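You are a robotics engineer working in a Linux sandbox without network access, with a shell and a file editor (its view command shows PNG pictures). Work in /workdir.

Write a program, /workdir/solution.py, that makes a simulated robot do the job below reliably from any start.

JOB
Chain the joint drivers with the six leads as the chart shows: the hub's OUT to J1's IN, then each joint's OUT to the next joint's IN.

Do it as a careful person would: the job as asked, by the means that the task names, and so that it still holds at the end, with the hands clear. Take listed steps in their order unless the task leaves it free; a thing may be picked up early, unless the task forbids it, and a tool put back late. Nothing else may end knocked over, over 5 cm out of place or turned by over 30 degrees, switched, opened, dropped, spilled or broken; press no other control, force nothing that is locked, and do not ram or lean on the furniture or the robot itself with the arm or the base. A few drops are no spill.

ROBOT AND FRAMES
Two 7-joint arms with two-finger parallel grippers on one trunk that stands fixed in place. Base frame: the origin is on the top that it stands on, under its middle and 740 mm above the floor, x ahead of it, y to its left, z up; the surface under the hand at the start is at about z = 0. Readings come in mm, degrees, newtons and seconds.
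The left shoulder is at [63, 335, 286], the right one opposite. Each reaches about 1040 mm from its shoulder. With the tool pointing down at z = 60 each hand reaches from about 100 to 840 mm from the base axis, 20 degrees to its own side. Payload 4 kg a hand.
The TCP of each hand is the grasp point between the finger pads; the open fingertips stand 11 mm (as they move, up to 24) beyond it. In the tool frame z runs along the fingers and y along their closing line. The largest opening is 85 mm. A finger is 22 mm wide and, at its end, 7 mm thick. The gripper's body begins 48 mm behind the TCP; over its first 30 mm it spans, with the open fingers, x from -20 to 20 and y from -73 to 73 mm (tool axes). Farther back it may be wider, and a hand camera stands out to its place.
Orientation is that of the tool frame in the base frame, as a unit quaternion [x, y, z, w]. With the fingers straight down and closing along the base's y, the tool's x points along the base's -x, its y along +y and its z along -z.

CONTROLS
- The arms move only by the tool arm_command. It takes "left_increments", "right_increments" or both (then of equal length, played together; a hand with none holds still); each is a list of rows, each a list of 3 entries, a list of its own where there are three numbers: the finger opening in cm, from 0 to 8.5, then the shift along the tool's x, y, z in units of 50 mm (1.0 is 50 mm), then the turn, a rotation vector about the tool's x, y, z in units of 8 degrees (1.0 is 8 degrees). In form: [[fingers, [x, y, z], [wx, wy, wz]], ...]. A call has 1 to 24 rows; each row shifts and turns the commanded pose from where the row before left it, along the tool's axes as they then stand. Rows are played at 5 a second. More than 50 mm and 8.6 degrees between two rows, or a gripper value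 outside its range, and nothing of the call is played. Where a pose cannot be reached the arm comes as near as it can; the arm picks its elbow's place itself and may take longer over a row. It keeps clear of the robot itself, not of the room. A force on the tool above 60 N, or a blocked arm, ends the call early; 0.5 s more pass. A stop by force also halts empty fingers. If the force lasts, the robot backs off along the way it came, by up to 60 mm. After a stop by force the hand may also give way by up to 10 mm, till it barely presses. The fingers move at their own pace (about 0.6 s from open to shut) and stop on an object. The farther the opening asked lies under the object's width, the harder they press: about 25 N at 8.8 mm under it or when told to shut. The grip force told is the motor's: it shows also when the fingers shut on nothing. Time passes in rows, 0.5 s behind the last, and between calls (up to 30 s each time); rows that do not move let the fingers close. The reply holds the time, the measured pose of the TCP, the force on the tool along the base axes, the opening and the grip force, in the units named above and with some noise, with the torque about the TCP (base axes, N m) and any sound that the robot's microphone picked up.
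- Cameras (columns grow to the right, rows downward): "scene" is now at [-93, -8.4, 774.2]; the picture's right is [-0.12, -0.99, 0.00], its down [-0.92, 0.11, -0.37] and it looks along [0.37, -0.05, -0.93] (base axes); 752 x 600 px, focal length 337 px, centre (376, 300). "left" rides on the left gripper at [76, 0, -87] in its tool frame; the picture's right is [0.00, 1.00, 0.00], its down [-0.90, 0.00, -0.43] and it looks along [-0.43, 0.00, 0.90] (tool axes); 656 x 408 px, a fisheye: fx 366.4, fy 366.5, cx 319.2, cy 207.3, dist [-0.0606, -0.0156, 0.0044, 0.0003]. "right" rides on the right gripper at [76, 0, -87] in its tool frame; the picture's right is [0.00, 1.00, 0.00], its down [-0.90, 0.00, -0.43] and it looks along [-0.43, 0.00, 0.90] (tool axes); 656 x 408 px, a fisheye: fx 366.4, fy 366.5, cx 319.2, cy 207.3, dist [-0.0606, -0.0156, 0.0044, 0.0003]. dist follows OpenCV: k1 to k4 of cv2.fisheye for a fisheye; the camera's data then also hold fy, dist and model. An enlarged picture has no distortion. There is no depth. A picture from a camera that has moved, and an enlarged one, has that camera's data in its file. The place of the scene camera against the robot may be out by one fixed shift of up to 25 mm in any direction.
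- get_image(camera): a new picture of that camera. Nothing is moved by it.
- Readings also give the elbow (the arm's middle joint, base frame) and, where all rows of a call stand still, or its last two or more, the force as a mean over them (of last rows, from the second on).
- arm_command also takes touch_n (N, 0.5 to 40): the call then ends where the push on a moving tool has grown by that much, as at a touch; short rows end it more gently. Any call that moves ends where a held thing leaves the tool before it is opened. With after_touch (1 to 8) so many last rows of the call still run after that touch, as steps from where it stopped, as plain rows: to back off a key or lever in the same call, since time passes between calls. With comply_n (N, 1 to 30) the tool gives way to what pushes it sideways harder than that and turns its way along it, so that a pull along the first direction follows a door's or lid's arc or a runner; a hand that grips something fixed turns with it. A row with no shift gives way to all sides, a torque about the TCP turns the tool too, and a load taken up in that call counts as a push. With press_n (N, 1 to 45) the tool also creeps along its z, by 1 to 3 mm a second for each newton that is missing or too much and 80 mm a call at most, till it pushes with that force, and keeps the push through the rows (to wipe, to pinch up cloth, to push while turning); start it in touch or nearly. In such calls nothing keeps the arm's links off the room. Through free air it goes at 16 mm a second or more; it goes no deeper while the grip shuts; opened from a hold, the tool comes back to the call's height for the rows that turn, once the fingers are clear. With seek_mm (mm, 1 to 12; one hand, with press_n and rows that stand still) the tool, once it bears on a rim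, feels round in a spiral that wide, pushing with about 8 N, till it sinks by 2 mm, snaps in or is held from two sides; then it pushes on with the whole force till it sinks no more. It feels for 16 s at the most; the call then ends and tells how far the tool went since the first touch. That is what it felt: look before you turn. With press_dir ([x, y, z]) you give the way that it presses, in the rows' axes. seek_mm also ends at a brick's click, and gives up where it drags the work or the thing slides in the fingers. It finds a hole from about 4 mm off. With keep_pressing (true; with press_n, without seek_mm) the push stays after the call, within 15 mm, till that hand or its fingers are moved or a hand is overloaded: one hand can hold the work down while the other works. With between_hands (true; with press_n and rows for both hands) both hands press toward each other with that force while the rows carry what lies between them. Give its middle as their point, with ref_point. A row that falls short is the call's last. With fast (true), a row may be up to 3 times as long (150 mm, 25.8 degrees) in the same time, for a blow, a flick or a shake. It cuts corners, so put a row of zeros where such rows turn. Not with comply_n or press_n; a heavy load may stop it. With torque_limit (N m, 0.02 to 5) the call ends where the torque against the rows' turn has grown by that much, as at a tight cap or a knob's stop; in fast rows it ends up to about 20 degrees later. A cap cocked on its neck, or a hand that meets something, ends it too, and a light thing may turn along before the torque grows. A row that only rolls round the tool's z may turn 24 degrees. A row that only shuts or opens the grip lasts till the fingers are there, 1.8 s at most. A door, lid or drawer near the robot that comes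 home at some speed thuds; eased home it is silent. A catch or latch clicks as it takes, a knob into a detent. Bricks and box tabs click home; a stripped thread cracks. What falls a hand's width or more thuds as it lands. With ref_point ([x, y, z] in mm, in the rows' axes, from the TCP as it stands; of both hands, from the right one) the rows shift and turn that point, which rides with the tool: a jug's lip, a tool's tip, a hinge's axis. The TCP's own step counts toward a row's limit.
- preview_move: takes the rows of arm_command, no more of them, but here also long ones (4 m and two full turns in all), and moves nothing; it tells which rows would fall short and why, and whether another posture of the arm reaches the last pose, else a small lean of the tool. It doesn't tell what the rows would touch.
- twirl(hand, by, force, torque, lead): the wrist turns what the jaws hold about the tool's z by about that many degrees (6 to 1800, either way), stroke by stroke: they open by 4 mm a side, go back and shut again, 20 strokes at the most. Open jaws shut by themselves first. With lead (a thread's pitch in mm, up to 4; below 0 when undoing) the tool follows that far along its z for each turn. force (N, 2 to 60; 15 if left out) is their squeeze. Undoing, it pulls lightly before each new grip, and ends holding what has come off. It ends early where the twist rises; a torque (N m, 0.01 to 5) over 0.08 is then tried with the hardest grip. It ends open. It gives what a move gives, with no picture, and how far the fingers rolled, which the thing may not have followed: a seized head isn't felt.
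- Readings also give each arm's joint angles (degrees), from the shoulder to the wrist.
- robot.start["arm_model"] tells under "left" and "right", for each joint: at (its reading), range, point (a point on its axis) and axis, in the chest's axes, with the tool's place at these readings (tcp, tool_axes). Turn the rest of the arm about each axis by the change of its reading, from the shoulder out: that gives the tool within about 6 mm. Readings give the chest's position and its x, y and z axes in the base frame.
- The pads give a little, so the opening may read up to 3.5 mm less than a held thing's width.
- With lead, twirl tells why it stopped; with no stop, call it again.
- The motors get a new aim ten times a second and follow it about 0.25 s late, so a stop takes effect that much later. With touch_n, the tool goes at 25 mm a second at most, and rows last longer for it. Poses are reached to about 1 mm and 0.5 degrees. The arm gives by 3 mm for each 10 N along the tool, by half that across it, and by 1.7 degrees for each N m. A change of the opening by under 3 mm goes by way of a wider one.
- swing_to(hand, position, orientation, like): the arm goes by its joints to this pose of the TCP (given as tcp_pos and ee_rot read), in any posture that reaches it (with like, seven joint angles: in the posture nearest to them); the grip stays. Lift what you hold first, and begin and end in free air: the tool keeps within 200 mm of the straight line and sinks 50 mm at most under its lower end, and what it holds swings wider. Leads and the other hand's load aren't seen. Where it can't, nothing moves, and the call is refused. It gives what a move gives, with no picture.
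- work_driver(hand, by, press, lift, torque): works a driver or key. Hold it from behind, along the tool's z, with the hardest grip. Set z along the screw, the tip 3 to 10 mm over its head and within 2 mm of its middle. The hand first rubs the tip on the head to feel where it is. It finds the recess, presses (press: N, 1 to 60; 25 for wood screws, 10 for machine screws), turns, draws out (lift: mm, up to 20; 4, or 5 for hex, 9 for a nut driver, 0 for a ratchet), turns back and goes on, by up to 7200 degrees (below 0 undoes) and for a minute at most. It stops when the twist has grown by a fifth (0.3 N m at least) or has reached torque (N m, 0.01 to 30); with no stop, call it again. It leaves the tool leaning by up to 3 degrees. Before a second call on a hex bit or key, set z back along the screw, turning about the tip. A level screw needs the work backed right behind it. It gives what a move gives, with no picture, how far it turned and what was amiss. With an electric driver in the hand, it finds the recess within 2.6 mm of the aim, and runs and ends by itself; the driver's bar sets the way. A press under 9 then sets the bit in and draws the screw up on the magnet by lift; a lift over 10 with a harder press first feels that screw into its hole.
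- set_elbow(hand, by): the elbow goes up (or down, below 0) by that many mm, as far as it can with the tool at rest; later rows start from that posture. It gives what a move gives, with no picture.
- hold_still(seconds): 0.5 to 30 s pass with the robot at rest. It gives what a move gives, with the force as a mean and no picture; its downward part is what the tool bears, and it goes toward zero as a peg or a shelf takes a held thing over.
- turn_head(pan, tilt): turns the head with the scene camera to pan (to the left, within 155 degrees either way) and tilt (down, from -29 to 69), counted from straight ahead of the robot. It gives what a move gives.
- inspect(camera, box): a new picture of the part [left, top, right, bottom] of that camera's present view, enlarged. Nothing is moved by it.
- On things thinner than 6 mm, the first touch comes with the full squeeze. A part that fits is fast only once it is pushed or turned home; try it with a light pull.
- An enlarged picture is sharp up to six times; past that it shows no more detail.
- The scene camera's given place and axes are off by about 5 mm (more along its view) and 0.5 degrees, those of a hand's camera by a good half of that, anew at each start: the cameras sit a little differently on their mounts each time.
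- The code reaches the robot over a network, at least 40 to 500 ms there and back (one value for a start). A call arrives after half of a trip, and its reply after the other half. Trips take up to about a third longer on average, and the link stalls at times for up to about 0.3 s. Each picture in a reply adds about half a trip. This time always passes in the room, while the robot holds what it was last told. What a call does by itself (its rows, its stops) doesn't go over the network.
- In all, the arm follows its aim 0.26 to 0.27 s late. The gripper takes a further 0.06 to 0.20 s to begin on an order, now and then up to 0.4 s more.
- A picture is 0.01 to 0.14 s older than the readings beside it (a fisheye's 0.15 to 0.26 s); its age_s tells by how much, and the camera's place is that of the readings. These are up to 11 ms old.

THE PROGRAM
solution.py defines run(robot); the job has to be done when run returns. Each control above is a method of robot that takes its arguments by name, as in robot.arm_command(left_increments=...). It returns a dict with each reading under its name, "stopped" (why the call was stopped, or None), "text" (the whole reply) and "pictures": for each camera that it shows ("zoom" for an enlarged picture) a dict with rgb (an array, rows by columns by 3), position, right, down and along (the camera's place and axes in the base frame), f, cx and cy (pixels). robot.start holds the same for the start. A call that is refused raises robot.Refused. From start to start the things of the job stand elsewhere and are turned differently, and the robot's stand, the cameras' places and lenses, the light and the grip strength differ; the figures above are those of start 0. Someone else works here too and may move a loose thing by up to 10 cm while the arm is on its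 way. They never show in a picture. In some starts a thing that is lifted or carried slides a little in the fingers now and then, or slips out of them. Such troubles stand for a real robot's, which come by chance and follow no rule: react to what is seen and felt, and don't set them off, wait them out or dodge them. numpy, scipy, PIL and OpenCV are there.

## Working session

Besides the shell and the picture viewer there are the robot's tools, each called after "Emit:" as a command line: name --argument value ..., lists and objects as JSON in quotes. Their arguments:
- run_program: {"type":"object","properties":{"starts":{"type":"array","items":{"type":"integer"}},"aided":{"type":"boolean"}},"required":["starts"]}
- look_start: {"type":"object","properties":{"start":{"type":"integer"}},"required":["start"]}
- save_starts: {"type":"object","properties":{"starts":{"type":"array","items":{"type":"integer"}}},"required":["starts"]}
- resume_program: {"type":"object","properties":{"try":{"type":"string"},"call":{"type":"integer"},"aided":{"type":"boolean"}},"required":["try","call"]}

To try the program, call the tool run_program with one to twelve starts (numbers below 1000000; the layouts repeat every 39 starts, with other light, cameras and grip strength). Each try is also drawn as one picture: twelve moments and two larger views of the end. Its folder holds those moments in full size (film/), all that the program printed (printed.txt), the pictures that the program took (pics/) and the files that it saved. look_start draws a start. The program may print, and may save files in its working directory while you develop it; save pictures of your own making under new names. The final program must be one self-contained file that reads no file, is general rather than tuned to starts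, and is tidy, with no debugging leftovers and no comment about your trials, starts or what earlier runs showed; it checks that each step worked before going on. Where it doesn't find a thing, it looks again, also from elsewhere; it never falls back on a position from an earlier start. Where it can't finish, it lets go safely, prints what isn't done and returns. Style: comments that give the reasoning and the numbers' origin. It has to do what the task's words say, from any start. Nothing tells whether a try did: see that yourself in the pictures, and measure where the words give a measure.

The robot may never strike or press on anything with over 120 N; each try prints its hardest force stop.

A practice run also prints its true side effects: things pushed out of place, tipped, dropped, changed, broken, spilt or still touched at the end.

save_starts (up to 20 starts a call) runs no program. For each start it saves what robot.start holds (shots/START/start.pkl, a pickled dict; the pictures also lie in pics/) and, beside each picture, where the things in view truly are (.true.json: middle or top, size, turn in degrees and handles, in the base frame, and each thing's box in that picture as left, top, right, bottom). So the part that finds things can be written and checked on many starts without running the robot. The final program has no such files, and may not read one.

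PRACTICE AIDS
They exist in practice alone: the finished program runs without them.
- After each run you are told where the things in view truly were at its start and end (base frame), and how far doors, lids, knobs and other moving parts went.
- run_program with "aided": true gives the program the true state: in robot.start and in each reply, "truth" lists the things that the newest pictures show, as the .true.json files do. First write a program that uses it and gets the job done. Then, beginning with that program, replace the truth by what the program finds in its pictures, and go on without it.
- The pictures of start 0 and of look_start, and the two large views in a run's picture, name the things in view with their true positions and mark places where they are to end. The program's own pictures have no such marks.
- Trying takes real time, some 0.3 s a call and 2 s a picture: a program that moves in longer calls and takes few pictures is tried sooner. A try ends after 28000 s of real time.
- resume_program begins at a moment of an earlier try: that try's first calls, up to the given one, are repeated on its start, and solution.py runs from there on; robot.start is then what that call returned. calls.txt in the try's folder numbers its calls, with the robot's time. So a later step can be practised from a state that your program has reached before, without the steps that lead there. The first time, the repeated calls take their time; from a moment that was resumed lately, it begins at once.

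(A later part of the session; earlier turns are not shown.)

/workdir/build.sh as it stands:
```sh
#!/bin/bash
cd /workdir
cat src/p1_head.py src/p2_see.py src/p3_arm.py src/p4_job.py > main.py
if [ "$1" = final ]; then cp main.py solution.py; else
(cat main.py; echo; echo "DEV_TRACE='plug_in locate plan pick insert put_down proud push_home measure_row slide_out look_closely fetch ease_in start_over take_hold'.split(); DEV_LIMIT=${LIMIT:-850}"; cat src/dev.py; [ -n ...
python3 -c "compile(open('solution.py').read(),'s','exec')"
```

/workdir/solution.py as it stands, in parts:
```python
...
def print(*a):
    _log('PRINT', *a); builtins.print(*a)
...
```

Emit:
run_program --starts '[21,60,99,138,177,216,255,294,333,372,411,450]'

```text
start 21: the program ran to its end; ended at 827 s after 692 calls; force stops 0; side effects: none; picture: runs/038_start21/film.png
truly, at the start (base frame, mm): red lead middle [62.0, 138.0, 3.0]; red plug middle [132.0, 221.0, 7.0], turned -54.0 degrees; red plug middle [162.0, 179.0, 7.0], turned -54.0 degrees; white lead middle [-19.0, 47.0, 3.0]; white plug middle [88.0, 65.0, 7.0], turned -95.0 degrees; white plug middle [84.0, 14.0, 7.0], turned -95.0 degrees; blue lead middle [34.0, -111.0, 4.0]; blue plug middle [106.0, -31.0, 7.0], turned -53.0 degrees; blue plug middle [136.0, -73.0, 7.0], turned -58.0 degrees; yellow lead middle [66.0, -163.0, 4.0]; yellow plug middle [173.0, -137.0, 7.0], turned -86.0 degrees; yellow plug middle [168.0, -186.0, 7.0], turned -91.0 degrees; green lead middle [60.0, -249.0, 3.0]; green plug middle [168.0, -233.0, 7.0], turned -93.0 degrees; green plug middle [161.0, -284.0, 7.0], turned -98.0 degrees; purple lead middle [60.0, -397.0, 3.0]
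truly, at the end (base frame, mm): red lead middle [110.0, -333.0, 17.0]; red plug middle [206.0, -264.0, 41.0], turned -90.0 degrees; red plug middle [207.0, -386.0, 40.0], turned -90.0 degrees; white lead middle [-19.0, 47.0, 3.0]; white plug middle [88.0, 65.0, 7.0], turned -95.0 degrees; white plug middle [84.0, 14.0, 7.0], turned -95.0 degrees; blue lead middle [33.0, -116.0, 4.0]; blue plug middle [106.0, -31.0, 7.0], turned -54.0 degrees; blue plug middle [130.0, -78.0, 7.0], turned -53.0 degrees; yellow lead middle [62.0, -168.0, 4.0]; yellow plug middle [167.0, -143.0, 7.0], turned -89.0 degrees; yellow plug middle [168.0, -186.0, 7.0], turned -90.0 degrees; green lead middle [107.0, -152.0, 22.0]; green plug middle [207.0, -92.0, 40.0], turned -90.0 degrees; green plug middle [207.0, -214.0, 40.0], turned -90.0 degrees; purple lead middle [121.0, -239.0, 21.0]
The chain is complete.
seated 6 pops 0 t 827 insert:6 plug_in:14 slide_out:2 fetch:2 put_down:5 tried 14

start 60: the program ran to its end; ended at 1166 s after 719 calls; force stops 0; side effects: bus red lead is still touched; picture: runs/038_start60/film.png
truly, at the start (base frame, mm): red lead middle [62.0, 138.0, 3.0]; red plug middle [132.0, 221.0, 7.0], turned -54.0 degrees; red plug middle [162.0, 179.0, 7.0], turned -54.0 degrees; white lead middle [-18.0, 47.0, 3.0]; white plug middle [88.0, 65.0, 7.0], turned -95.0 degrees; white plug middle [84.0, 13.0, 7.0], turned -95.0 degrees; blue lead middle [34.0, -111.0, 4.0]; blue plug middle [106.0, -31.0, 7.0], turned -53.0 degrees; blue plug middle [136.0, -73.0, 7.0], turned -58.0 degrees; yellow lead middle [66.0, -163.0, 4.0]; yellow plug middle [173.0, -137.0, 7.0], turned -86.0 degrees; yellow plug middle [168.0, -186.0, 7.0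], turned -91.0 degrees; green lead middle [60.0, -249.0, 3.0]; green plug middle [168.0, -234.0, 7.0], turned -93.0 degrees; green plug middle [161.0, -284.0, 7.0], turned -98.0 degrees; purple lead middle [60.0, -397.0, 3.0]
truly, at the end (base frame, mm): red lead middle [95.0, -297.0, 59.0]; red plug middle [116.0, -274.0, 8.0], turned -84.0 degrees; red plug middle [207.0, -386.0, 40.0], turned -90.0 degrees; white lead middle [-18.0, 47.0, 3.0]; white plug middle [88.0, 65.0, 7.0], turned -95.0 degrees; white plug middle [84.0, 13.0, 7.0], turned -95.0 degrees; blue lead middle [98.0, -166.0, 7.0]; blue plug middle [87.0, -56.0, 7.0], turned -15.0 degrees; blue plug middle [151.0, -70.0, 7.0], turned -10.0 degrees; yellow lead middle [133.0, -277.0, 26.0]; yellow plug middle [190.0, -318.0, 19.0], turned -74.0 degrees; yellow plug middle [168.0, -334.0, 8.0], turned -67.0 degrees; green lead middle [108.0, -163.0, 19.0]; green plug middle [207.0, -92.0, 40.0], turned -90.0 degrees; green plug middle [207.0, -214.0, 40.0], turned -90.0 degrees; purple lead middle [120.0, -237.0, 22.0]
Stopped: dev time limit
Not plugged: J6 IN
seated 5 pops 3 t 1165 insert:8 plug_in:14 slide_out:7 fetch:5 put_down:4 start_over:3 tried 14

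start 99: the program ran to its end; ended at 717 s after 576 calls; force stops 0; side effects: none; picture: runs/038_start99/film.png
truly, at the start (base frame, mm): red lead middle [62.0, 138.0, 3.0]; red plug middle [132.0, 221.0, 7.0], turned -54.0 degrees; red plug middle [162.0, 179.0, 7.0], turned -54.0 degrees; white lead middle [-19.0, 47.0, 3.0]; white plug middle [88.0, 65.0, 7.0], turned -95.0 degrees; white plug middle [84.0, 14.0, 7.0], turned -95.0 degrees; blue lead middle [34.0, -111.0, 4.0]; blue plug middle [106.0, -31.0, 7.0], turned -53.0 degrees; blue plug middle [136.0, -73.0, 7.0], turned -58.0 degrees; yellow lead middle [66.0, -163.0, 4.0]; yellow plug middle [173.0, -137.0, 7.0], turned -86.0 degrees; yellow plug middle [168.0, -186.0, 7.0], turned -91.0 degrees; green lead middle [60.0, -249.0, 3.0]; green plug middle [168.0, -233.0, 7.0], turned -93.0 degrees; green plug middle [161.0, -284.0, 7.0], turned -98.0 degrees; purple lead middle [60.0, -397.0, 3.0]
truly, at the end (base frame, mm): red lead middle [109.0, -331.0, 20.0]; red plug middle [207.0, -264.0, 41.0], turned -90.0 degrees; red plug middle [207.0, -386.0, 40.0], turned -90.0 degrees; white lead middle [-19.0, 47.0, 3.0]; white plug middle [88.0, 65.0, 7.0], turned -95.0 degrees; white plug middle [84.0, 14.0, 7.0], turned -95.0 degrees; blue lead middle [96.0, -163.0, 8.0]; blue plug middle [97.0, -53.0, 7.0], turned -18.0 degrees; blue plug middle [151.0, -69.0, 7.0], turned -14.0 degrees; yellow lead middle [145.0, -290.0, 24.0]; yellow plug middle [204.0, -303.0, 19.0], turned -10.0 degrees; yellow plug middle [194.0, -207.0, 8.0], turned 85.0 degrees; green lead middle [111.0, -170.0, 19.0]; green plug middle [207.0, -92.0, 40.0], turned -90.0 degrees; green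 plug middle [207.0, -214.0, 40.0], turned -90.0 degrees; purple lead middle [118.0, -238.0, 22.0]
The chain is complete.
seated 6 pops 0 t 716 insert:6 plug_in:10 slide_out:1 fetch:2 put_down:3 tried 10

start 138: the program ran to its end; ended at 1194 s after 807 calls; force stops 0; side effects: none; picture: runs/038_start138/film.png
truly, at the start (base frame, mm): red lead middle [62.0, 138.0, 3.0]; red plug middle [132.0, 221.0, 7.0], turned -54.0 degrees; red plug middle [162.0, 179.0, 7.0], turned -54.0 degrees; white lead middle [-19.0, 47.0, 3.0]; white plug middle [88.0, 65.0, 7.0], turned -95.0 degrees; white plug middle [84.0, 14.0, 7.0], turned -95.0 degrees; blue lead middle [34.0, -111.0, 4.0]; blue plug middle [106.0, -31.0, 7.0], turned -53.0 degrees; blue plug middle [136.0, -73.0, 7.0], turned -58.0 degrees; yellow lead middle [66.0, -163.0, 4.0]; yellow plug middle [173.0, -137.0, 7.0], turned -86.0 degrees; yellow plug middle [168.0, -186.0, 7.0], turned -91.0 degrees; green lead middle [60.0, -249.0, 3.0]; green plug middle [168.0, -233.0, 7.0], turned -93.0 degrees; green plug middle [161.0, -284.0, 7.0], turned -98.0 degrees; purple lead middle [60.0, -397.0, 3.0]
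truly, at the end (base frame, mm): red lead middle [182.0, -435.0, 19.0]; red plug middle [162.0, -296.0, 16.0], turned -6.0 degrees; red plug middle [312.0, -449.0, 8.0], turned -33.0 degrees; white lead middle [-19.0, 47.0, 3.0]; white plug middle [88.0, 65.0, 7.0], turned -95.0 degrees; white plug middle [84.0, 14.0, 7.0], turned -95.0 degrees; blue lead middle [36.0, -113.0, 4.0]; blue plug middle [106.0, -31.0, 7.0], turned -54.0 degrees; blue plug middle [136.0, -73.0, 7.0], turned -58.0 degrees; yellow lead middle [78.0, -160.0, 4.0]; yellow plug middle [184.0, -123.0, 7.0], turned -86.0 degrees; yellow plug middle [182.0, -206.0, 7.0], turned -102.0 degrees; green lead middle [107.0, -153.0, 20.0]; green plug middle [207.0, -92.0, 40.0], turned -90.0 degrees; green plug middle [207.0, -214.0, 40.0], turned -91.0 degrees; purple lead middle [120.0, -240.0, 24.0]
Stopped: dev time limit
Not plugged: J5 OUT, J6 IN
seated 4 pops 2 t 1193 insert:6 plug_in:18 slide_out:9 fetch:4 start_over:2 put_down:3 tried 18

start 177: the program ran to its end; ended at 1185 s after 1042 calls; force stops 0; side effects: none; picture: runs/038_start177/film.png
truly, at the start (base frame, mm): red lead middle [62.0, 138.0, 3.0]; red plug middle [132.0, 221.0, 7.0], turned -54.0 degrees; red plug middle [162.0, 179.0, 7.0], turned -54.0 degrees; white lead middle [-18.0, 47.0, 3.0]; white plug middle [88.0, 65.0, 7.0], turned -95.0 degrees; white plug middle [84.0, 13.0, 7.0], turned -95.0 degrees; blue lead middle [34.0, -111.0, 4.0]; blue plug middle [106.0, -31.0, 7.0], turned -53.0 degrees; blue plug middle [136.0, -73.0, 7.0], turned -58.0 degrees; yellow lead middle [66.0, -163.0, 4.0]; yellow plug middle [173.0, -137.0, 7.0], turned -86.0 degrees; yellow plug middle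 [168.0, -186.0, 7.0], turned -91.0 degrees; green lead middle [60.0, -249.0, 3.0]; green plug middle [168.0, -234.0, 7.0], turned -93.0 degrees; green plug middle [161.0, -284.0, 7.0], turned -98.0 degrees; purple lead middle [60.0, -397.0, 3.0]
truly, at the end (base frame, mm): red lead middle [-1.0, -195.0, 5.0]; red plug middle [103.0, -202.0, 15.0], turned 82.0 degrees; red plug middle [92.0, -220.0, 7.0], turned 51.0 degrees; white lead middle [-18.0, 47.0, 3.0]; white plug middle [88.0, 65.0, 7.0], turned -95.0 degrees; white plug middle [84.0, 13.0, 7.0], turned -95.0 degrees; blue lead middle [34.0, -111.0, 4.0]; blue plug middle [106.0, -31.0, 7.0], turned -54.0 degrees; blue plug middle [136.0, -73.0, 7.0], turned -58.0 degrees; yellow lead middle [63.0, -154.0, 4.0]; yellow plug middle [174.0, -141.0, 7.0], turned -91.0 degrees; yellow plug middle [161.0, -170.0, 7.0], turned -82.0 degrees; green lead middle [108.0, -152.0, 20.0]; green plug middle [207.0, -92.0, 40.0], turned -90.0 degrees; green plug middle [206.0, -213.0, 40.0], turned -92.0 degrees; purple lead middle [120.0, -232.0, 20.0]
Stopped: dev time limit
Not plugged: J5 OUT, J6 IN
seated 4 pops 1 t 1185 insert:5 plug_in:20 slide_out:8 fetch:4 start_over:1 put_down:5 tried 21

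start 216: the program ran to its end; ended at 1176 s after 746 calls; force stops 0; side effects: none; picture: runs/038_start216/film.png
truly, at the start (base frame, mm): red lead middle [62.0, 138.0, 3.0]; red plug middle [132.0, 221.0, 7.0], turned -54.0 degrees; red plug middle [162.0, 179.0, 7.0], turned -54.0 degrees; white lead middle [-19.0, 47.0, 3.0]; white plug middle [88.0, 65.0, 7.0], turned -95.0 degrees; white plug middle [84.0, 14.0, 7.0], turned -95.0 degrees; blue lead middle [34.0, -111.0, 4.0]; blue plug middle [106.0, -31.0, 7.0], turned -53.0 degrees; blue plug middle [136.0, -73.0, 7.0], turned -58.0 degrees; yellow lead middle [66.0, -163.0, 4.0]; yellow plug middle [173.0, -137.0, 7.0], turned -86.0 degrees; yellow plug middle [168.0, -186.0, 7.0], turned -91.0 degrees; green lead middle [60.0, -249.0, 3.0]; green plug middle [168.0, -233.0, 7.0], turned -93.0 degrees; green plug middle [161.0, -284.0, 7.0], turned -98.0 degrees; purple lead middle [60.0, -397.0, 3.0]
truly, at the end (base frame, mm): red lead middle [167.0, 214.0, 13.0]; red plug middle [189.0, 192.0, 8.0], turned 98.0 degrees; red plug middle [179.0, 96.0, 7.0], turned -50.0 degrees; white lead middle [-19.0, 47.0, 3.0]; white plug middle [88.0, 65.0, 7.0], turned -95.0 degrees; white plug middle [84.0, 14.0, 7.0], turned -95.0 degrees; blue lead middle [35.0, -112.0, 4.0]; blue plug middle [106.0, -31.0, 7.0], turned -54.0 degrees; blue plug middle [136.0, -73.0, 7.0], turned -58.0 degrees; yellow lead middle [69.0, -163.0, 4.0]; yellow plug middle [173.0, -137.0, 7.0], turned -87.0 degrees; yellow plug middle [175.0, -197.0, 7.0], turned -98.0 degrees; green lead middle [107.0, -155.0, 22.0]; green plug middle [207.0, -92.0, 40.0], turned -90.0 degrees; green plug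 middle [207.0, -214.0, 40.0], turned -90.0 degrees; purple lead middle [119.0, -239.0, 26.0]
Stopped: dev time limit
Not plugged: J5 OUT, J6 IN
seated 4 pops 1 t 1175 insert:5 plug_in:16 slide_out:2 fetch:3 put_down:4 start_over:1 tried 17

start 255: the program ran to its end; ended at 784 s after 717 calls; force stops 0; side effects: none; picture: runs/038_start255/film.png
truly, at the start (base frame, mm): red lead middle [62.0, 138.0, 3.0]; red plug middle [132.0, 221.0, 7.0], turned -54.0 degrees; red plug middle [162.0, 179.0, 7.0], turned -54.0 degrees; white lead middle [-19.0, 47.0, 3.0]; white plug middle [88.0, 65.0, 7.0], turned -95.0 degrees; white plug middle [84.0, 14.0, 7.0], turned -95.0 degrees; blue lead middle [34.0, -111.0, 4.0]; blue plug middle [106.0, -31.0, 7.0], turned -53.0 degrees; blue plug middle [136.0, -73.0, 7.0], turned -58.0 degrees; yellow lead middle [66.0, -163.0, 4.0]; yellow plug middle [173.0, -137.0, 7.0], turned -86.0 degrees; yellow plug middle [168.0, -186.0, 7.0], turned -91.0 degrees; green lead middle [60.0, -249.0, 3.0]; green plug middle [168.0, -233.0, 7.0], turned -93.0 degrees; green plug middle [161.0, -284.0, 7.0], turned -98.0 degrees; purple lead middle [60.0, -397.0, 3.0]
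truly, at the end (base frame, mm): red lead middle [233.0, -381.0, 55.0]; red plug middle [119.0, -299.0, 13.0], turned 31.0 degrees; red plug middle [323.0, -306.0, 12.0], turned 1.0 degrees; white lead middle [-19.0, 47.0, 3.0]; white plug middle [88.0, 65.0, 7.0], turned -95.0 degrees; white plug middle [84.0, 14.0, 7.0], turned -95.0 degrees; blue lead middle [16.0, -114.0, 4.0]; blue plug middle [87.0, -38.0, 7.0], turned -62.0 degrees; blue plug middle [125.0, -80.0, 7.0], turned -62.0 degrees; yellow lead middle [61.0, -162.0, 4.0]; yellow plug middle [165.0, -136.0, 7.0], turned -91.0 degrees; yellow plug middle [168.0, -185.0, 7.0], turned -90.0 degrees; green lead middle [107.0, -153.0, 22.0]; green plug middle [207.0, -92.0, 40.0], turned -90.0 degrees; green plug middle [207.0, -214.0, 40.0], turned -90.0 degrees; purple lead middle [121.0, -241.0, 26.0]
Stopped: no hand gets at the red plug
Not plugged: J5 OUT, J6 IN
seated 4 pops 0 t 783 insert:4 plug_in:12 slide_out:2 fetch:2 put_down:3 tried 12

start 294: the program ran to its end; ended at 1028 s after 962 calls; force stops 0; side effects: none; picture: runs/038_start294/film.png
truly, at the start (base frame, mm): red lead middle [62.0, 138.0, 3.0]; red plug middle [132.0, 221.0, 7.0], turned -54.0 degrees; red plug middle [162.0, 179.0, 7.0], turned -54.0 degrees; white lead middle [-19.0, 47.0, 3.0]; white plug middle [88.0, 65.0, 7.0], turned -95.0 degrees; white plug middle [84.0, 14.0, 7.0], turned -95.0 degrees; blue lead middle [34.0, -111.0, 4.0]; blue plug middle [106.0, -31.0, 7.0], turned -53.0 degrees; blue plug middle [136.0, -73.0, 7.0], turned -58.0 degrees; yellow lead middle [66.0, -163.0, 4.0]; yellow plug middle [173.0, -137.0, 7.0], turned -86.0 degrees; yellow plug middle [168.0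, -186.0, 7.0], turned -91.0 degrees; green lead middle [60.0, -249.0, 3.0]; green plug middle [168.0, -233.0, 7.0], turned -93.0 degrees; green plug middle [161.0, -284.0, 7.0], turned -98.0 degrees; purple lead middle [60.0, -397.0, 3.0]
truly, at the end (base frame, mm): red lead middle [250.0, -414.0, 28.0]; red plug middle [131.0, -304.0, 16.0], turned 29.0 degrees; red plug middle [407.0, -400.0, 10.0], turned -35.0 degrees; white lead middle [-19.0, 47.0, 3.0]; white plug middle [88.0, 65.0, 7.0], turned -95.0 degrees; white plug middle [84.0, 14.0, 7.0], turned -95.0 degrees; blue lead middle [34.0, -111.0, 4.0]; blue plug middle [106.0, -31.0, 7.0], turned -54.0 degrees; blue plug middle [136.0, -73.0, 7.0], turned -58.0 degrees; yellow lead middle [39.0, -171.0, 4.0]; yellow plug middle [141.0, -167.0, 7.0], turned -107.0 degrees; yellow plug middle [145.0, -188.0, 7.0], turned -86.0 degrees; green lead middle [108.0, -159.0, 26.0]; green plug middle [207.0, -92.0, 40.0], turned -90.0 degrees; green plug middle [207.0, -214.0, 40.0], turned -90.0 degrees; purple lead middle [118.0, -241.0, 30.0]
Stopped: no hand gets at the red plug
Not plugged: J5 OUT, J6 IN
seated 4 pops 2 t 1027 insert:6 plug_in:17 slide_out:7 fetch:3 push_home:1 start_over:1 put_down:5 tried 17

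start 333: the program ran to its end; ended at 1165 s after 964 calls; force stops 0; side effects: none; picture: runs/038_start333/film.png
truly, at the start (base frame, mm): red lead middle [62.0, 138.0, 3.0]; red plug middle [132.0, 221.0, 7.0], turned -54.0 degrees; red plug middle [162.0, 179.0, 7.0], turned -54.0 degrees; white lead middle [-19.0, 47.0, 3.0]; white plug middle [88.0, 65.0, 7.0], turned -95.0 degrees; white plug middle [84.0, 14.0, 7.0], turned -95.0 degrees; blue lead middle [34.0, -111.0, 4.0]; blue plug middle [106.0, -31.0, 7.0], turned -53.0 degrees; blue plug middle [136.0, -73.0, 7.0], turned -58.0 degrees; yellow lead middle [66.0, -163.0, 4.0]; yellow plug middle [173.0, -137.0, 7.0], turned -86.0 degrees; yellow plug middle [168.0, -186.0, 7.0], turned -91.0 degrees; green lead middle [60.0, -249.0, 3.0]; green plug middle [168.0, -233.0, 7.0], turned -93.0 degrees; green plug middle [161.0, -284.0, 7.0], turned -98.0 degrees; purple lead middle [60.0, -397.0, 3.0]
truly, at the end (base frame, mm): red lead middle [40.0, 179.0, 5.0]; red plug middle [159.0, 194.0, 9.0], turned -103.0 degrees; red plug middle [120.0, 134.0, 7.0], turned -79.0 degrees; white lead middle [-19.0, 47.0, 3.0]; white plug middle [88.0, 65.0, 7.0], turned -95.0 degrees; white plug middle [84.0, 14.0, 7.0], turned -95.0 degrees; blue lead middle [34.0, -111.0, 4.0]; blue plug middle [106.0, -31.0, 7.0], turned -54.0 degrees; blue plug middle [136.0, -73.0, 7.0], turned -58.0 degrees; yellow lead middle [66.0, -162.0, 4.0]; yellow plug middle [173.0, -145.0, 7.0], turned -95.0 degrees; yellow plug middle [170.0, -185.0, 7.0], turned -92.0 degrees; green lead middle [107.0, -151.0, 21.0]; green plug middle [207.0, -92.0, 40.0], turned -90.0 degrees; green plug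 middle [207.0, -214.0, 40.0], turned -91.0 degrees; purple lead middle [120.0, -240.0, 24.0]
Stopped: dev time limit
Not plugged: J5 OUT, J6 IN
seated 4 pops 1 t 1164 insert:5 plug_in:21 slide_out:8 fetch:4 put_down:6 start_over:1 tried 21

start 372: the program ran to its end; ended at 581 s after 466 calls; force stops 0; side effects: none; picture: runs/038_start372/film.png
truly, at the start (base frame, mm): red lead middle [62.0, 138.0, 3.0]; red plug middle [132.0, 221.0, 7.0], turned -54.0 degrees; red plug middle [162.0, 179.0, 7.0], turned -54.0 degrees; white lead middle [-18.0, 47.0, 3.0]; white plug middle [88.0, 65.0, 7.0], turned -95.0 degrees; white plug middle [84.0, 13.0, 7.0], turned -95.0 degrees; blue lead middle [34.0, -111.0, 4.0]; blue plug middle [106.0, -31.0, 7.0], turned -53.0 degrees; blue plug middle [136.0, -73.0, 7.0], turned -58.0 degrees; yellow lead middle [66.0, -163.0, 4.0]; yellow plug middle [173.0, -137.0, 7.0], turned -86.0 degrees; yellow plug middle [168.0, -186.0, 7.0], turned -91.0 degrees; green lead middle [60.0, -249.0, 3.0]; green plug middle [168.0, -234.0, 7.0], turned -93.0 degrees; green plug middle [161.0, -284.0, 7.0], turned -98.0 degrees; purple lead middle [60.0, -397.0, 3.0]
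truly, at the end (base frame, mm): red lead middle [87.0, -388.0, 19.0]; red plug middle [142.0, -297.0, 12.0], turned 135.0 degrees; red plug middle [171.0, -351.0, 10.0], turned 91.0 degrees; white lead middle [-18.0, 47.0, 3.0]; white plug middle [88.0, 65.0, 7.0], turned -95.0 degrees; white plug middle [84.0, 13.0, 7.0], turned -95.0 degrees; blue lead middle [46.0, -123.0, 4.0]; blue plug middle [106.0, -32.0, 7.0], turned -50.0 degrees; blue plug middle [139.0, -71.0, 7.0], turned -46.0 degrees; yellow lead middle [94.0, -188.0, 4.0]; yellow plug middle [190.0, -214.0, 7.0], turned -129.0 degrees; yellow plug middle [190.0, -236.0, 7.0], turned -106.0 degrees; green lead middle [106.0, -152.0, 23.0]; green plug middle [207.0, -92.0, 40.0], turned -90.0 degrees; green plug middle [206.0, -213.0, 40.0], turned -92.0 degrees; purple lead middle [122.0, -240.0, 20.0]
Stopped: no hand gets at the red plug
Not plugged: J5 OUT, J6 IN
seated 4 pops 0 t 581 insert:4 plug_in:8 slide_out:1 fetch:2 put_down:3 tried 8

start 411: the program ran to its end; ended at 1170 s after 854 calls; force stops 0; side effects: none; picture: runs/038_start411/film.png
truly, at the start (base frame, mm): red lead middle [62.0, 138.0, 3.0]; red plug middle [132.0, 221.0, 7.0], turned -54.0 degrees; red plug middle [162.0, 179.0, 7.0], turned -54.0 degrees; white lead middle [-18.0, 47.0, 3.0]; white plug middle [88.0, 65.0, 7.0], turned -95.0 degrees; white plug middle [84.0, 13.0, 7.0], turned -95.0 degrees; blue lead middle [34.0, -111.0, 4.0]; blue plug middle [106.0, -31.0, 7.0], turned -53.0 degrees; blue plug middle [136.0, -73.0, 7.0], turned -58.0 degrees; yellow lead middle [66.0, -163.0, 4.0]; yellow plug middle [173.0, -137.0, 7.0], turned -86.0 degrees; yellow plug middle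 [168.0, -186.0, 7.0], turned -91.0 degrees; green lead middle [60.0, -249.0, 3.0]; green plug middle [168.0, -234.0, 7.0], turned -93.0 degrees; green plug middle [161.0, -284.0, 7.0], turned -98.0 degrees; purple lead middle [60.0, -397.0, 3.0]
truly, at the end (base frame, mm): red lead middle [179.0, -11.0, 23.0]; red plug middle [205.0, 10.0, 8.0], turned 148.0 degrees; red plug middle [107.0, 59.0, 7.0], turned 65.0 degrees; white lead middle [-20.0, 49.0, 3.0]; white plug middle [87.0, 82.0, 7.0], turned -87.0 degrees; white plug middle [82.0, 9.0, 7.0], turned -99.0 degrees; blue lead middle [36.0, -115.0, 4.0]; blue plug middle [106.0, -31.0, 7.0], turned -50.0 degrees; blue plug middle [136.0, -73.0, 7.0], turned -57.0 degrees; yellow lead middle [67.0, -172.0, 4.0]; yellow plug middle [171.0, -139.0, 7.0], turned -82.0 degrees; yellow plug middle [172.0, -194.0, 7.0], turned -91.0 degrees; green lead middle [106.0, -153.0, 24.0]; green plug middle [207.0, -92.0, 40.0], turned -90.0 degrees; green plug middle [207.0, -214.0, 40.0], turned -90.0 degrees; purple lead middle [137.0, -237.0, 45.0]
Stopped: dev time limit
Not plugged: J5 OUT, J6 IN
seated 4 pops 0 t 1169 insert:4 plug_in:23 slide_out:6 fetch:7 put_down:7 tried 23

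start 450: the program ran to its end; ended at 1168 s after 882 calls; force stops 0; side effects: none; picture: runs/038_start450/film.png
truly, at the start (base frame, mm): red lead middle [62.0, 138.0, 3.0]; red plug middle [132.0, 221.0, 7.0], turned -54.0 degrees; red plug middle [162.0, 179.0, 7.0], turned -54.0 degrees; white lead middle [-19.0, 47.0, 3.0]; white plug middle [88.0, 65.0, 7.0], turned -95.0 degrees; blue lead middle [34.0, -111.0, 4.0]; blue plug middle [106.0, -31.0, 7.0], turned -53.0 degrees; blue plug middle [136.0, -73.0, 7.0], turned -58.0 degrees; yellow lead middle [66.0, -163.0, 4.0]; yellow plug middle [173.0, -137.0, 7.0], turned -86.0 degrees; yellow plug middle [168.0, -186.0, 7.0], turned -91.0 degrees; green lead middle [60.0, -249.0, 3.0]; green plug middle [168.0, -233.0, 7.0], turned -93.0 degrees; green plug middle [161.0, -284.0, 7.0], turned -98.0 degrees; purple lead middle [60.0, -397.0, 3.0]; purple plug middle [169.0, -388.0, 7.0], turned -99.0 degrees
truly, at the end (base frame, mm): red lead middle [55.0, -18.0, 6.0]; red plug middle [90.0, 51.0, 9.0], turned -105.0 degrees; red plug middle [176.0, 18.0, 9.0], turned -59.0 degrees; white lead middle [-18.0, 49.0, 3.0]; white plug middle [89.0, 74.0, 7.0], turned -90.0 degrees; white plug middle [85.0, 14.0, 7.0], turned -97.0 degrees; blue lead middle [18.0, -117.0, 4.0]; blue plug middle [99.0, -48.0, 7.0], turned -59.0 degrees; blue plug middle [120.0, -82.0, 7.0], turned -62.0 degrees; yellow lead middle [42.0, -164.0, 4.0]; yellow plug middle [143.0, -144.0, 7.0], turned -96.0 degrees; yellow plug middle [151.0, -184.0, 7.0], turned -90.0 degrees; green lead middle [107.0, -151.0, 22.0]; green plug middle [207.0, -92.0, 40.0], turned -90.0 degrees; green plug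 middle [207.0, -213.0, 40.0], turned -91.0 degrees; purple lead middle [120.0, -241.0, 25.0]
Stopped: dev time limit
Not plugged: J5 OUT, J6 IN
seated 4 pops 1 t 1167 insert:5 plug_in:17 slide_out:2 fetch:6 put_down:5 start_over:1 tried 18
```

```bash
cd /workdir && diff -r src bak/src_033 && echo same; ./build.sh final; wc solution.py; python3 -c "import ast;ast.parse(open('solution.py').read());print('ok')"; grep -n "open(\|imwrite\|LIMIT\|truth\|debug\|DEBUG" solution.py | head
```

```text
same
 1627 10859 84637 solution.py
ok
```

```bash
cd /workdir && cat build.sh; cat solution.py | head -400
```

```text
#!/bin/bash
cd /workdir
cat src/p1_head.py src/p2_see.py src/p3_arm.py src/p4_job.py > main.py
if [ "$1" = final ]; then cp main.py solution.py; else
(cat main.py; echo; echo "DEV_TRACE='plug_in locate plan pick insert put_down proud push_home measure_row slide_out look_closely fetch ease_in start_over take_hold'.split(); DEV_LIMIT=${LIMIT:-850}"; cat src/dev.py; [ -n "$1" ] && cat $1) > solution.py; fi
python3 -c "compile(open('solution.py').read(),'s','exec')"
"""Chain the joint drivers: HUB OUT to J1 IN, then each joint's OUT to the next one's IN.

The scene camera reads the labels on the boxes. The hand cameras measure the sockets and
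the plugs. Each plug is gripped from above, carried over the leads that are already in,
and pushed into its socket until it snaps. Lengths are in mm, angles in degrees, and
places in the base frame, whose z = 0 is the bench.
"""
from collections import namedtuple
from itertools import chain, combinations, dropwhile, product

import cv2
import numpy as np
from scipy.optimize import linear_sum_assignment
from scipy.spatial.transform import Rotation

# The chart, top to bottom. A socket is (box, port).
BOXES = ["HUB", "J1", "J2", "J3", "J4", "J5", "J6"]
LINKS = [((a, "OUT"), (b, "IN")) for a, b in zip(BOXES, BOXES[1:])]

# The boxes, as measured in the hand cameras' pictures. IN lies left of a driver's middle
# and OUT right of it; the hub's one socket is in its middle.
BOX_PITCH, BOX_TOP = 86.0, 68.0
SOCKET_Z, SOCKET_ASIDE = 40.0, 18.0
SOCKET_SIZE = (14.0, 11.0)
LABEL_BEHIND_FACE = 42.0

# A plug, measured likewise. Its origin is the middle of the body's front, which meets the
# box when the plug is home. x points out through the metal nose. Each part is
# (rear x, front x, rear half width, front half width, rear half height, front half height).
NOSE = (0.0, 12.0, 6.0, 6.0, 4.5, 4.5)
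BODY = (-24.0, 0.0, 7.4, 7.4, 6.2, 6.2)
BOOT = (-34.0, -24.0, 2.8, 4.4, 2.0, 3.0)
TAIL = (-42.0, -34.0, 2.0, 2.0, 1.0, 1.0)
LYING_Z, REAR = 6.7, 24

# The gripper: half a finger's width, how far the tips stand beyond the TCP when the fingers
# are nearly shut, and where the camera sees the seam between the shut pads end.
PAD_HALF, TIP, SEAM_END = 11.0, 23.5, 21.5
# The hand camera's given place in tool axes, and its line of sight to that end.
CAMERA = np.array([76.0, 0.0, -87.0])
SIGHT = (PAD_HALF, 0.0, SEAM_END) - CAMERA
# Wide enough to pass a plug with 3.5 mm to spare, narrow enough to fit between two sockets' plugs.
OPENING = 22.0

# The head's mast stands on the origin: a round foot, a flat bracket that juts out over the
# bench (two opposite corners), and the pole. The arms stand on round feet too.
FOOT_RADIUS, MAST_RADIUS = 50.0, 28.0
BRACKET = ((-30.0, -34.0, 88.0), (76.0, 34.0, 107.0))
FEET = ((0.0, 0.0, 0.0), (60.0, 330.0, 0.0), (60.0, -330.0, 0.0))

# Colours as (log red/green, log blue/green), less the same for the bench's wood, which
# takes out brightness and colour cast. Each runs from its palest look to its deepest.
COLOURS = {
    "wood": ((-0.01, 0.02), (0.14, -0.11)),
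    "orange": ((0.33, -0.35), (1.00, -1.20)),
    "red": ((0.38, 0.20), (1.30, 0.10)),
    "white": ((-0.12, 0.20), (-0.24, 0.36)),
    "blue": ((-0.42, 0.58), (-0.85, 1.10)),
    "yellow": ((-0.10, -0.30), (-0.05, -1.30)),
    "green": ((-0.45, -0.03), (-1.20, -0.45)),
    "purple": ((0.10, 0.65), (0.40, 1.20)),
}
LEADS = [name for name in COLOURS if name not in ("wood", "orange")]

# The print on the boxes' tops, 2 mm to a character: HUB, J, and the digits 1 to 6.
FONT = """
###..###.###..###.#######. .....###. .###. ..#####.. .#####.. ...#####. ########. ..####..
###..###.###..###.######## .....###. ####. .#######. #######. ..######. ########. .######.
###..###.###..###.###..### .....###. ####. .#######. ######## ..######. ########. ########
###..###.###..###.###..### .....###. ####. ####.#### ###..### ..######. ###...... ###..###
###..###.###..###.###..### .....###. ####. ####.#### ##...### ..######. ###...... ###..##.
###..###.###..###.###..### .....###. .###. ####.#### ....#### .#######. #######.. ###.....
########.###..###.#######. .....###. .###. .....###. ...####. .###.###. ########. ######..
########.###..###.######.. .....###. .###. .....###. ...####. .##..###. ####.###. #######.
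########.###..###.#######. .....###. .###. ....####. ...##### .##..###. .#...###. ########
###..###.###..###.###..### ###..###. .###. ...####.. ....#### ###..###. .....###. ###..###
###..###.###..###.###..### ###..###. .###. ...###... ###..### ###..###. ###..###. ###..###
###..###.###..###.###..### ###..###. .###. ..###.... ###..### ######### ###..###. ###..###
###..###.###..###.###..### ###..###. .###. .####.... ###..### ######### ###..###. ###..###
###..###.########.######## ########. .###. .####.... ######## ######### ########. ########
###..###.########.######## .#######. .###. ######### #######. .....###. ########. #######.
###..###..######..#######. .######.. .###. ######### .######. .....###. .######.. .######.
"""

Plug = namedtuple("Plug", "colour x y z heading score")


def link_of(socket):
    return next(link for link in LINKS if socket in link)


def turn(axis, degrees):
    return Rotation.from_euler(axis, degrees, degrees=True).as_matrix()


def wrap(degrees):
    return (degrees + 180.0) % 360.0 - 180.0


def place(plug):
    return np.array([plug.x, plug.y, plug.z])


# ---------------------------------------------------------------------------- seeing

class Picture:
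    """One picture with its camera; shift corrects the camera's given place."""

    def __init__(self, data, shift=(0.0, 0.0, 0.0)):
        self.data = data
        self.rgb = np.asarray(data["rgb"])
        self.eye = np.asarray(data["position"], float) + shift
        self.axes = np.array([data["right"], data["down"], data["along"]], float)

    def pixel(self, points):
        d = self.data
        x, y, z = np.moveaxis((np.asarray(points, float) - self.eye) @ self.axes.T, -1, 0)
        if d.get("dist") is None:
            scale = 1.0 / np.maximum(z, 1e-6)
        else:
            radius = np.maximum(np.hypot(x, y), 1e-9)
            angle = np.minimum(np.arctan2(radius, z), 1.3)
            scale = angle * np.polyval([*d["dist"][::-1], 1.0], angle ** 2) / radius
        return np.stack([d["cx"] + d["f"] * x * scale,
                         d["cy"] + (d.get("fy") or d["f"]) * y * scale], -1)

    def sample(self, points):
        """The colours at a grid of points, and which of the points the picture shows."""
        uv = self.pixel(points).astype(np.float32)
        rgb = cv2.remap(self.rgb, uv[..., 0], uv[..., 1], cv2.INTER_LINEAR)
        height, width = self.rgb.shape[:2]
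        seen = (uv >= 1).all(-1) & (uv[..., 0] < width - 2) & (uv[..., 1] < height - 2)
        return rgb.astype(np.float32), seen & rgb.any(-1)


class Plan:
    """A picture redrawn from straight above on a level plane: ahead is up, left is left."""

    def __init__(self, picture, middle, size, step, yaw=0.0):
        self.eye, self.step = picture.eye, step
        self.ahead, self.left = turn("z", yaw).T[:2]
        self.corner = np.asarray(middle, float) + (size[0] * self.ahead + size[1] * self.left) / 2
        rows, columns = np.mgrid[:int(size[0] / step) + 1, :int(size[1] / step) + 1]
        self.points = self.point(columns, rows)
        self.rgb, self.seen = picture.sample(self.points)

    def point(self, column, row):
        return self.corner - self.step * (np.multiply.outer(row, self.ahead)
                                          + np.multiply.outer(column, self.left))

    def cell(self, points):
        """Where points at any height show in the plan, as (column, row)."""
        rays = np.asarray(points, float) - self.eye
        on_plane = self.eye + rays * ((self.corner[2] - self.eye[2]) / rays[..., 2:])
        return (self.corner - on_plane) @ np.array([self.left, self.ahead]).T / self.step

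    def hide(self, points):
        """Leave out what lies within the outline of these points."""
        mask = np.zeros(self.seen.shape, np.uint8)
        cv2.fillConvexPoly(mask, cv2.convexHull(self.cell(points).round().astype(np.int32)), 1)
        self.seen &= mask == 0


def tint(rgb):
    """Two colour ratios and the brightness, as logarithms; the 6 calms the grain in the dark."""
    log = np.log(rgb + 6.0)
    return np.stack([log[..., 0] - log[..., 1], log[..., 2] - log[..., 1], log.mean(-1)], -1)


def wood_tint(picture, row):
    """The tint of the bench, which fills most of the strip in front of the boxes."""
    plan = Plan(picture, row.point(-120.0, 0.0, 0.0), (200, 700), 3.0, row.yaw)
    values = tint(plan.rgb[plan.seen])
    brownish = (values[:, 0] > 0.05) & (values[:, 0] < 0.4) & (values[:, 1] < -0.08)
    return np.median(values[brownish] if brownish.sum() > 50 else values, axis=0)


def colour_shares(rgb, seen, wood):
    """For each colour, how surely each sample shows it (0 to 1)."""
    values = (tint(rgb) - wood).astype(np.float32)
    distances = []
    for pale, deep in np.array(list(COLOURS.values()), np.float32):
        offset, span = values[..., :2] - pale, deep - pale
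        along = np.clip(offset @ span / (span @ span), 0, 1)
        distances.append(((offset - along[..., None] * span) ** 2).sum(-1))
    weights = np.exp((np.min(distances, axis=0) - distances) / (2 * 0.07 ** 2))
    shares = dict(zip(COLOURS, weights / weights.sum(0) * seen))
    # The fingers, the mast and the hub are as colourless as the white lead, but far darker.
    shares["white"] = shares["white"] * np.clip((values[..., 2] + 0.7) / 0.3, 0, 1)
    return shares


class Row:
    """The row of boxes: the middle of its front on the bench, its yaw, its labels from the left."""

    def __init__(self, middle, yaw, labels):
        self.middle, self.yaw, self.labels = np.array([*middle[:2], 0.0]), yaw, labels
        self.ahead = turn("z", yaw)[:, 0]

    def point(self, ahead, left, z):
        return self.middle + turn("z", self.yaw) @ [ahead, left, z]

    def local(self, point):
        return (np.asarray(point) - self.middle) @ turn("z", self.yaw)

    def aside(self, socket):
        box, port = socket
        offset = 0.0 if box == "HUB" else SOCKET_ASIDE if port == "IN" else -SOCKET_ASIDE
        return (3 - self.labels.index(box)) * BOX_PITCH + offset

    def seated(self, socket, colour=None):
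        """A plug as it sits when it is home in this socket."""
        return Plug(colour, *self.point(0.0, self.aside(socket), SOCKET_Z), self.yaw, 1.0)


def label_templates():
    lines = [line.split() for line in FONT.strip().splitlines()]
    hub, letter, *digits = [np.array([[c == "#" for c in line] for line in glyph], np.float32)
                            for glyph in zip(*lines)]
    # The hub's print is light on dark, the drivers' is dark on orange.
    images = [hub] + [1 - np.hstack([letter, digit]) for digit in digits]
    templates = []
    for image in images:
        margin = 30 - image.shape[1]
        image = np.pad(np.kron(image, np.ones((2, 2), np.float32)), ((1, 1), (margin, margin)),
                       constant_values=float(image is not hub))
        templates.append(cv2.GaussianBlur(image, (0, 0), 1.0))
    return templates


def read_row(picture):
    """Find the seven labels in a scene picture. Returns a rough Row, or None."""
    templates = label_templates()
    for yaw in (0, 8, -8, 16, -16, 24, -24):
        plan = Plan(picture, (320.0, -50.0, BOX_TOP), (400, 1100), 1.0, yaw)
        red = plan.rgb[..., 0] * plan.seen
        matches = np.array([cv2.matchTemplate(red, t, cv2.TM_CCOEFF_NORMED) for t in templates])
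        best, spots, scores = matches.max(0), [], []
        for _ in BOXES:
            r, c = np.unravel_index(best.argmax(), best.shape)
            spots.append(plan.point(c + 29.5, r + 16.5))
            scores.append(matches[:, max(r - 3, 0):r + 4, max(c - 5, 0):c + 6].max((1, 2)))
            best[max(r - 30, 0):r + 31, max(c - 55, 0):c + 56] = -1
        order = np.argsort(-np.array(spots) @ plan.left)
        spots, scores = np.array(spots)[order], np.array(scores)[order]
        # Each label occurs once, which settles look-alikes such as 5 and 6.
        slots, names = linear_sum_assignment(-scores)
        stride, middle = np.polyfit(3 - np.arange(7), spots, 1)
        astray = spots - middle - np.outer(3 - np.arange(7), stride)
        if (scores[slots, names].min() > 0.6 and np.abs(astray).max() < 6
                and abs(np.linalg.norm(stride) - BOX_PITCH) < 6):
            yaw = np.degrees(np.arctan2(-stride[0], stride[1]))
            return Row(middle - LABEL_BEHIND_FACE * turn("z", yaw)[:, 0], yaw,
                       [BOXES[n] for n in names])
    return None


def mount_error(picture, tcp, axes):
    """How far a hand camera really is from its given place, in tool axes, or None.

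    The shut fingers show as two grey strips with a dark seam 2 mm wide between them.
    The seam's end is a known point of the tool, so what it seems to be off is the camera's.
    """
    y, z = np.meshgrid(np.arange(-16, 16, 0.1), SEAM_END + np.arange(-28, 20, 0.1))
    rgb, _ = picture.sample(tcp + np.stack([np.full_like(y, PAD_HALF), y, z], -1) @ axes.T)
    light = tint(rgb)[..., 2]
    strip = cv2.blur(light, (41, 1))
    contrast = np.minimum(np.roll(strip, 31, 1), np.roll(strip, -31, 1)) - cv2.blur(light, (19, 1))
    column = 55 + contrast[:200, 55:-55].mean(0).argmax()
    level = np.median(contrast[:200, column])
    if level < 0.2:
        return None
    end = np.cumsum(np.clip(contrast[:, column], 0, level) - level / 2).argmax()
    error = np.array([0.0, -y[0, column], SEAM_END - z[end, 0]])
    # One point tells nothing about a shift along the line of sight.
    return error - SIGHT * (error @ SIGHT) / (SIGHT @ SIGHT)


def find_sockets(picture, row):
    """The drivers' sockets in a picture taken from above the row, as {socket: place}.

    They show as dark rectangles on orange. The whole pattern is first slid over the
    picture, since the rough row may be 35 mm out; then each rectangle is centred.
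    """
    here = row.local(picture.eye)
    plan = Plan(picture, row.point(0.0, here[1], SOCKET_Z), (120, 340), 0.25, row.yaw)
    light = np.log(plan.rgb[..., 0] + 6.0)
    slope = -here[0] / (here[2] - SOCKET_Z)
    size = (np.array([SOCKET_SIZE[0], SOCKET_SIZE[1] * slope]) / plan.step).astype(int) | 1
    inside = cv2.blur(light, tuple(size))
    sides = [np.roll(cv2.blur(light, box), sign * shift, axis) for sign in (-1, 1)
             for box, shift, axis in (((9, size[1]), size[0] // 2 + 8, 1), ((size[0], 5), size[1] // 2 + 5, 0))]
    darker = np.clip(np.min(sides, axis=0) - inside, 0, 1.5) * plan.seen
    sockets = [(box, port) for box in BOXES[1:] for port in ("IN", "OUT")
               if abs(row.aside((box, port)) - here[1]) < 120]
    if len(sockets) < 2:
        return {}
    cells = [plan.cell(place(row.seated(s))).round().astype(int) for s in sockets]
    reach, wide = int(40 / plan.step), cv2.dilate(darker, np.ones((9, 9)))
    votes = sum(wide[r - reach:r + reach + 1, c - reach:c + reach + 1] for c, r in cells)
    slide = np.array(np.unravel_index(votes.argmax(), votes.shape))[::-1] - reach
    found = {}
    for socket, (c, r) in zip(sockets, cells + slide):
        patch = darker[r - 14:r + 15, c - 14:c + 15]
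        if patch.max() > 0.3:
            rows, columns = np.nonzero(patch > 0.85 * patch.max())
            found[socket] = plan.point(c - 14 + columns.mean(), r - 14 + rows.mean())
    return found


def height_error(pictures, row):
    """How much higher than given the camera was for these pictures of the row: the boxes then look too narrow."""
    errors = []
    for picture in pictures:
        found = find_sockets(picture, row)
        ratios = [abs(row.aside(a) - row.aside(b)) / np.linalg.norm(found[a] - found[b])
                  for a, b in combinations(found, 2) if a[0] != b[0]]
        errors += [(picture.eye[2] - SOCKET_Z) * (ratio - 1) for ratio in ratios]
    return np.clip(np.median(errors), -12, 12) if len(errors) > 3 else 0.0


def fit_row(row, sightings):
    """The row laid through (socket, place) pairs, or None if they are too few or over a third of them disagree."""
    for _ in range(len(sightings) // 3 if len(sightings) >= 8 else 0):
        asides = np.array([row.aside(socket) for socket, _ in sightings])
        places = np.array([point[:2] for _, point in sightings])
        stride = np.polyfit(asides, places, 1)[0]
        stride /= np.linalg.norm(stride)
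        middles = places - np.outer(asides, stride)
        astray = np.linalg.norm(middles - np.median(middles, axis=0), axis=1)
        if astray.max() < 2.5:
            return Row(middles.mean(0), np.degrees(np.arctan2(-stride[0], stride[1])), row.labels)
        del sightings[astray.argmax()]
    return None


def corners(part):
    rear, front, rear_w, front_w, rear_h, front_h = part
    return np.array([(x, side * w, up * h) for x, w, h in ((rear, rear_w, rear_h), (front, front_w, front_h))
                     for side in (-1, 1) for up in (-1, 1)])


def on_plug(plug, points):
    """Points given in the plug's axes, in the base frame."""
    c, s = np.cos(np.radians(plug.heading)), np.sin(np.radians(plug.heading))
    return np.asarray(points, float) @ [[c, s, 0], [-s, c, 0], [0, 0, 1]] + place(plug)


def drawn_out(plug, mm):
    x, y, _ = on_plug(plug, [-mm, 0.0, 0.0])
    return plug._replace(x=x, y=y)


def body_middle(plug):
    return on_plug(plug, [-12.0, 0.0, 0.0])


def gap(plug, other):
    return float(np.linalg.norm((body_middle(plug) - body_middle(other))[:2]))


class PlugFinder:
    """Lays the outline of a plug, as the camera would see it, over the colours of a plan."""

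    PARTS = np.array([corners(part) for part in (NOSE, BODY, BOOT, TAIL)])
    HALO = corners((-24.0, 4.0, 12.5, 12.5, 6.5, 6.5))

    def __init__(self, plan, wood):
        self.plan = plan
        self.shares = colour_shares(plan.rgb, plan.seen, wood)

    def outline(self, plug, shapes):
        """Masks of the shapes in a window round the plug, and that window."""
        cells = self.plan.cell(on_plug(plug, shapes))
        limit = self.plan.seen.shape[::-1]
        low = np.clip(np.floor(cells.min((0, 1))).astype(int) - 1, 0, np.subtract(limit, 1))
        high = np.clip(np.ceil(cells.max((0, 1))).astype(int) + 2, low + 1, limit)
        masks = []
        for shape in cells:
            # Drawn three times as fine and shrunk, so that the fit moves by less than a cell.
            fine = np.zeros(3 * (high - low)[::-1], np.uint8)
            hull = cv2.convexHull(np.round((shape - low) * 48 + 16).astype(np.int32))
            cv2.fillConvexPoly(fine, hull, 255, shift=4)
            masks.append(cv2.resize(fine, tuple(high - low), interpolation=cv2.INTER_AREA)
                         .astype(np.float32) / 255)
        return masks, np.s_[low[1]:high[1], low[0]:high[0]]

    def evidence(self, plug):
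        """Square mm that speak for this pose: lead colour on the body, bare metal on the nose."""
        (nose, *rest), window = self.outline(plug, self.PARTS)
        coloured = np.max(rest, axis=0)
        own, wood, metal = (self.shares[name][window] for name in (plug.colour, "wood", "white"))
        nose_fit = metal - wood - (own if plug.colour != "white" else 0)
        total = (coloured * (own - wood)).sum() + 0.7 * (nose * (1 - coloured) * nose_fit).sum()
        return total * self.plan.step ** 2

    def refine(self, plug, finest):
        """Nudge the plug forward, sideways and round its middle while the evidence grows."""
        best, stride = self.evidence(plug), 2.0
        while stride >= finest:
```

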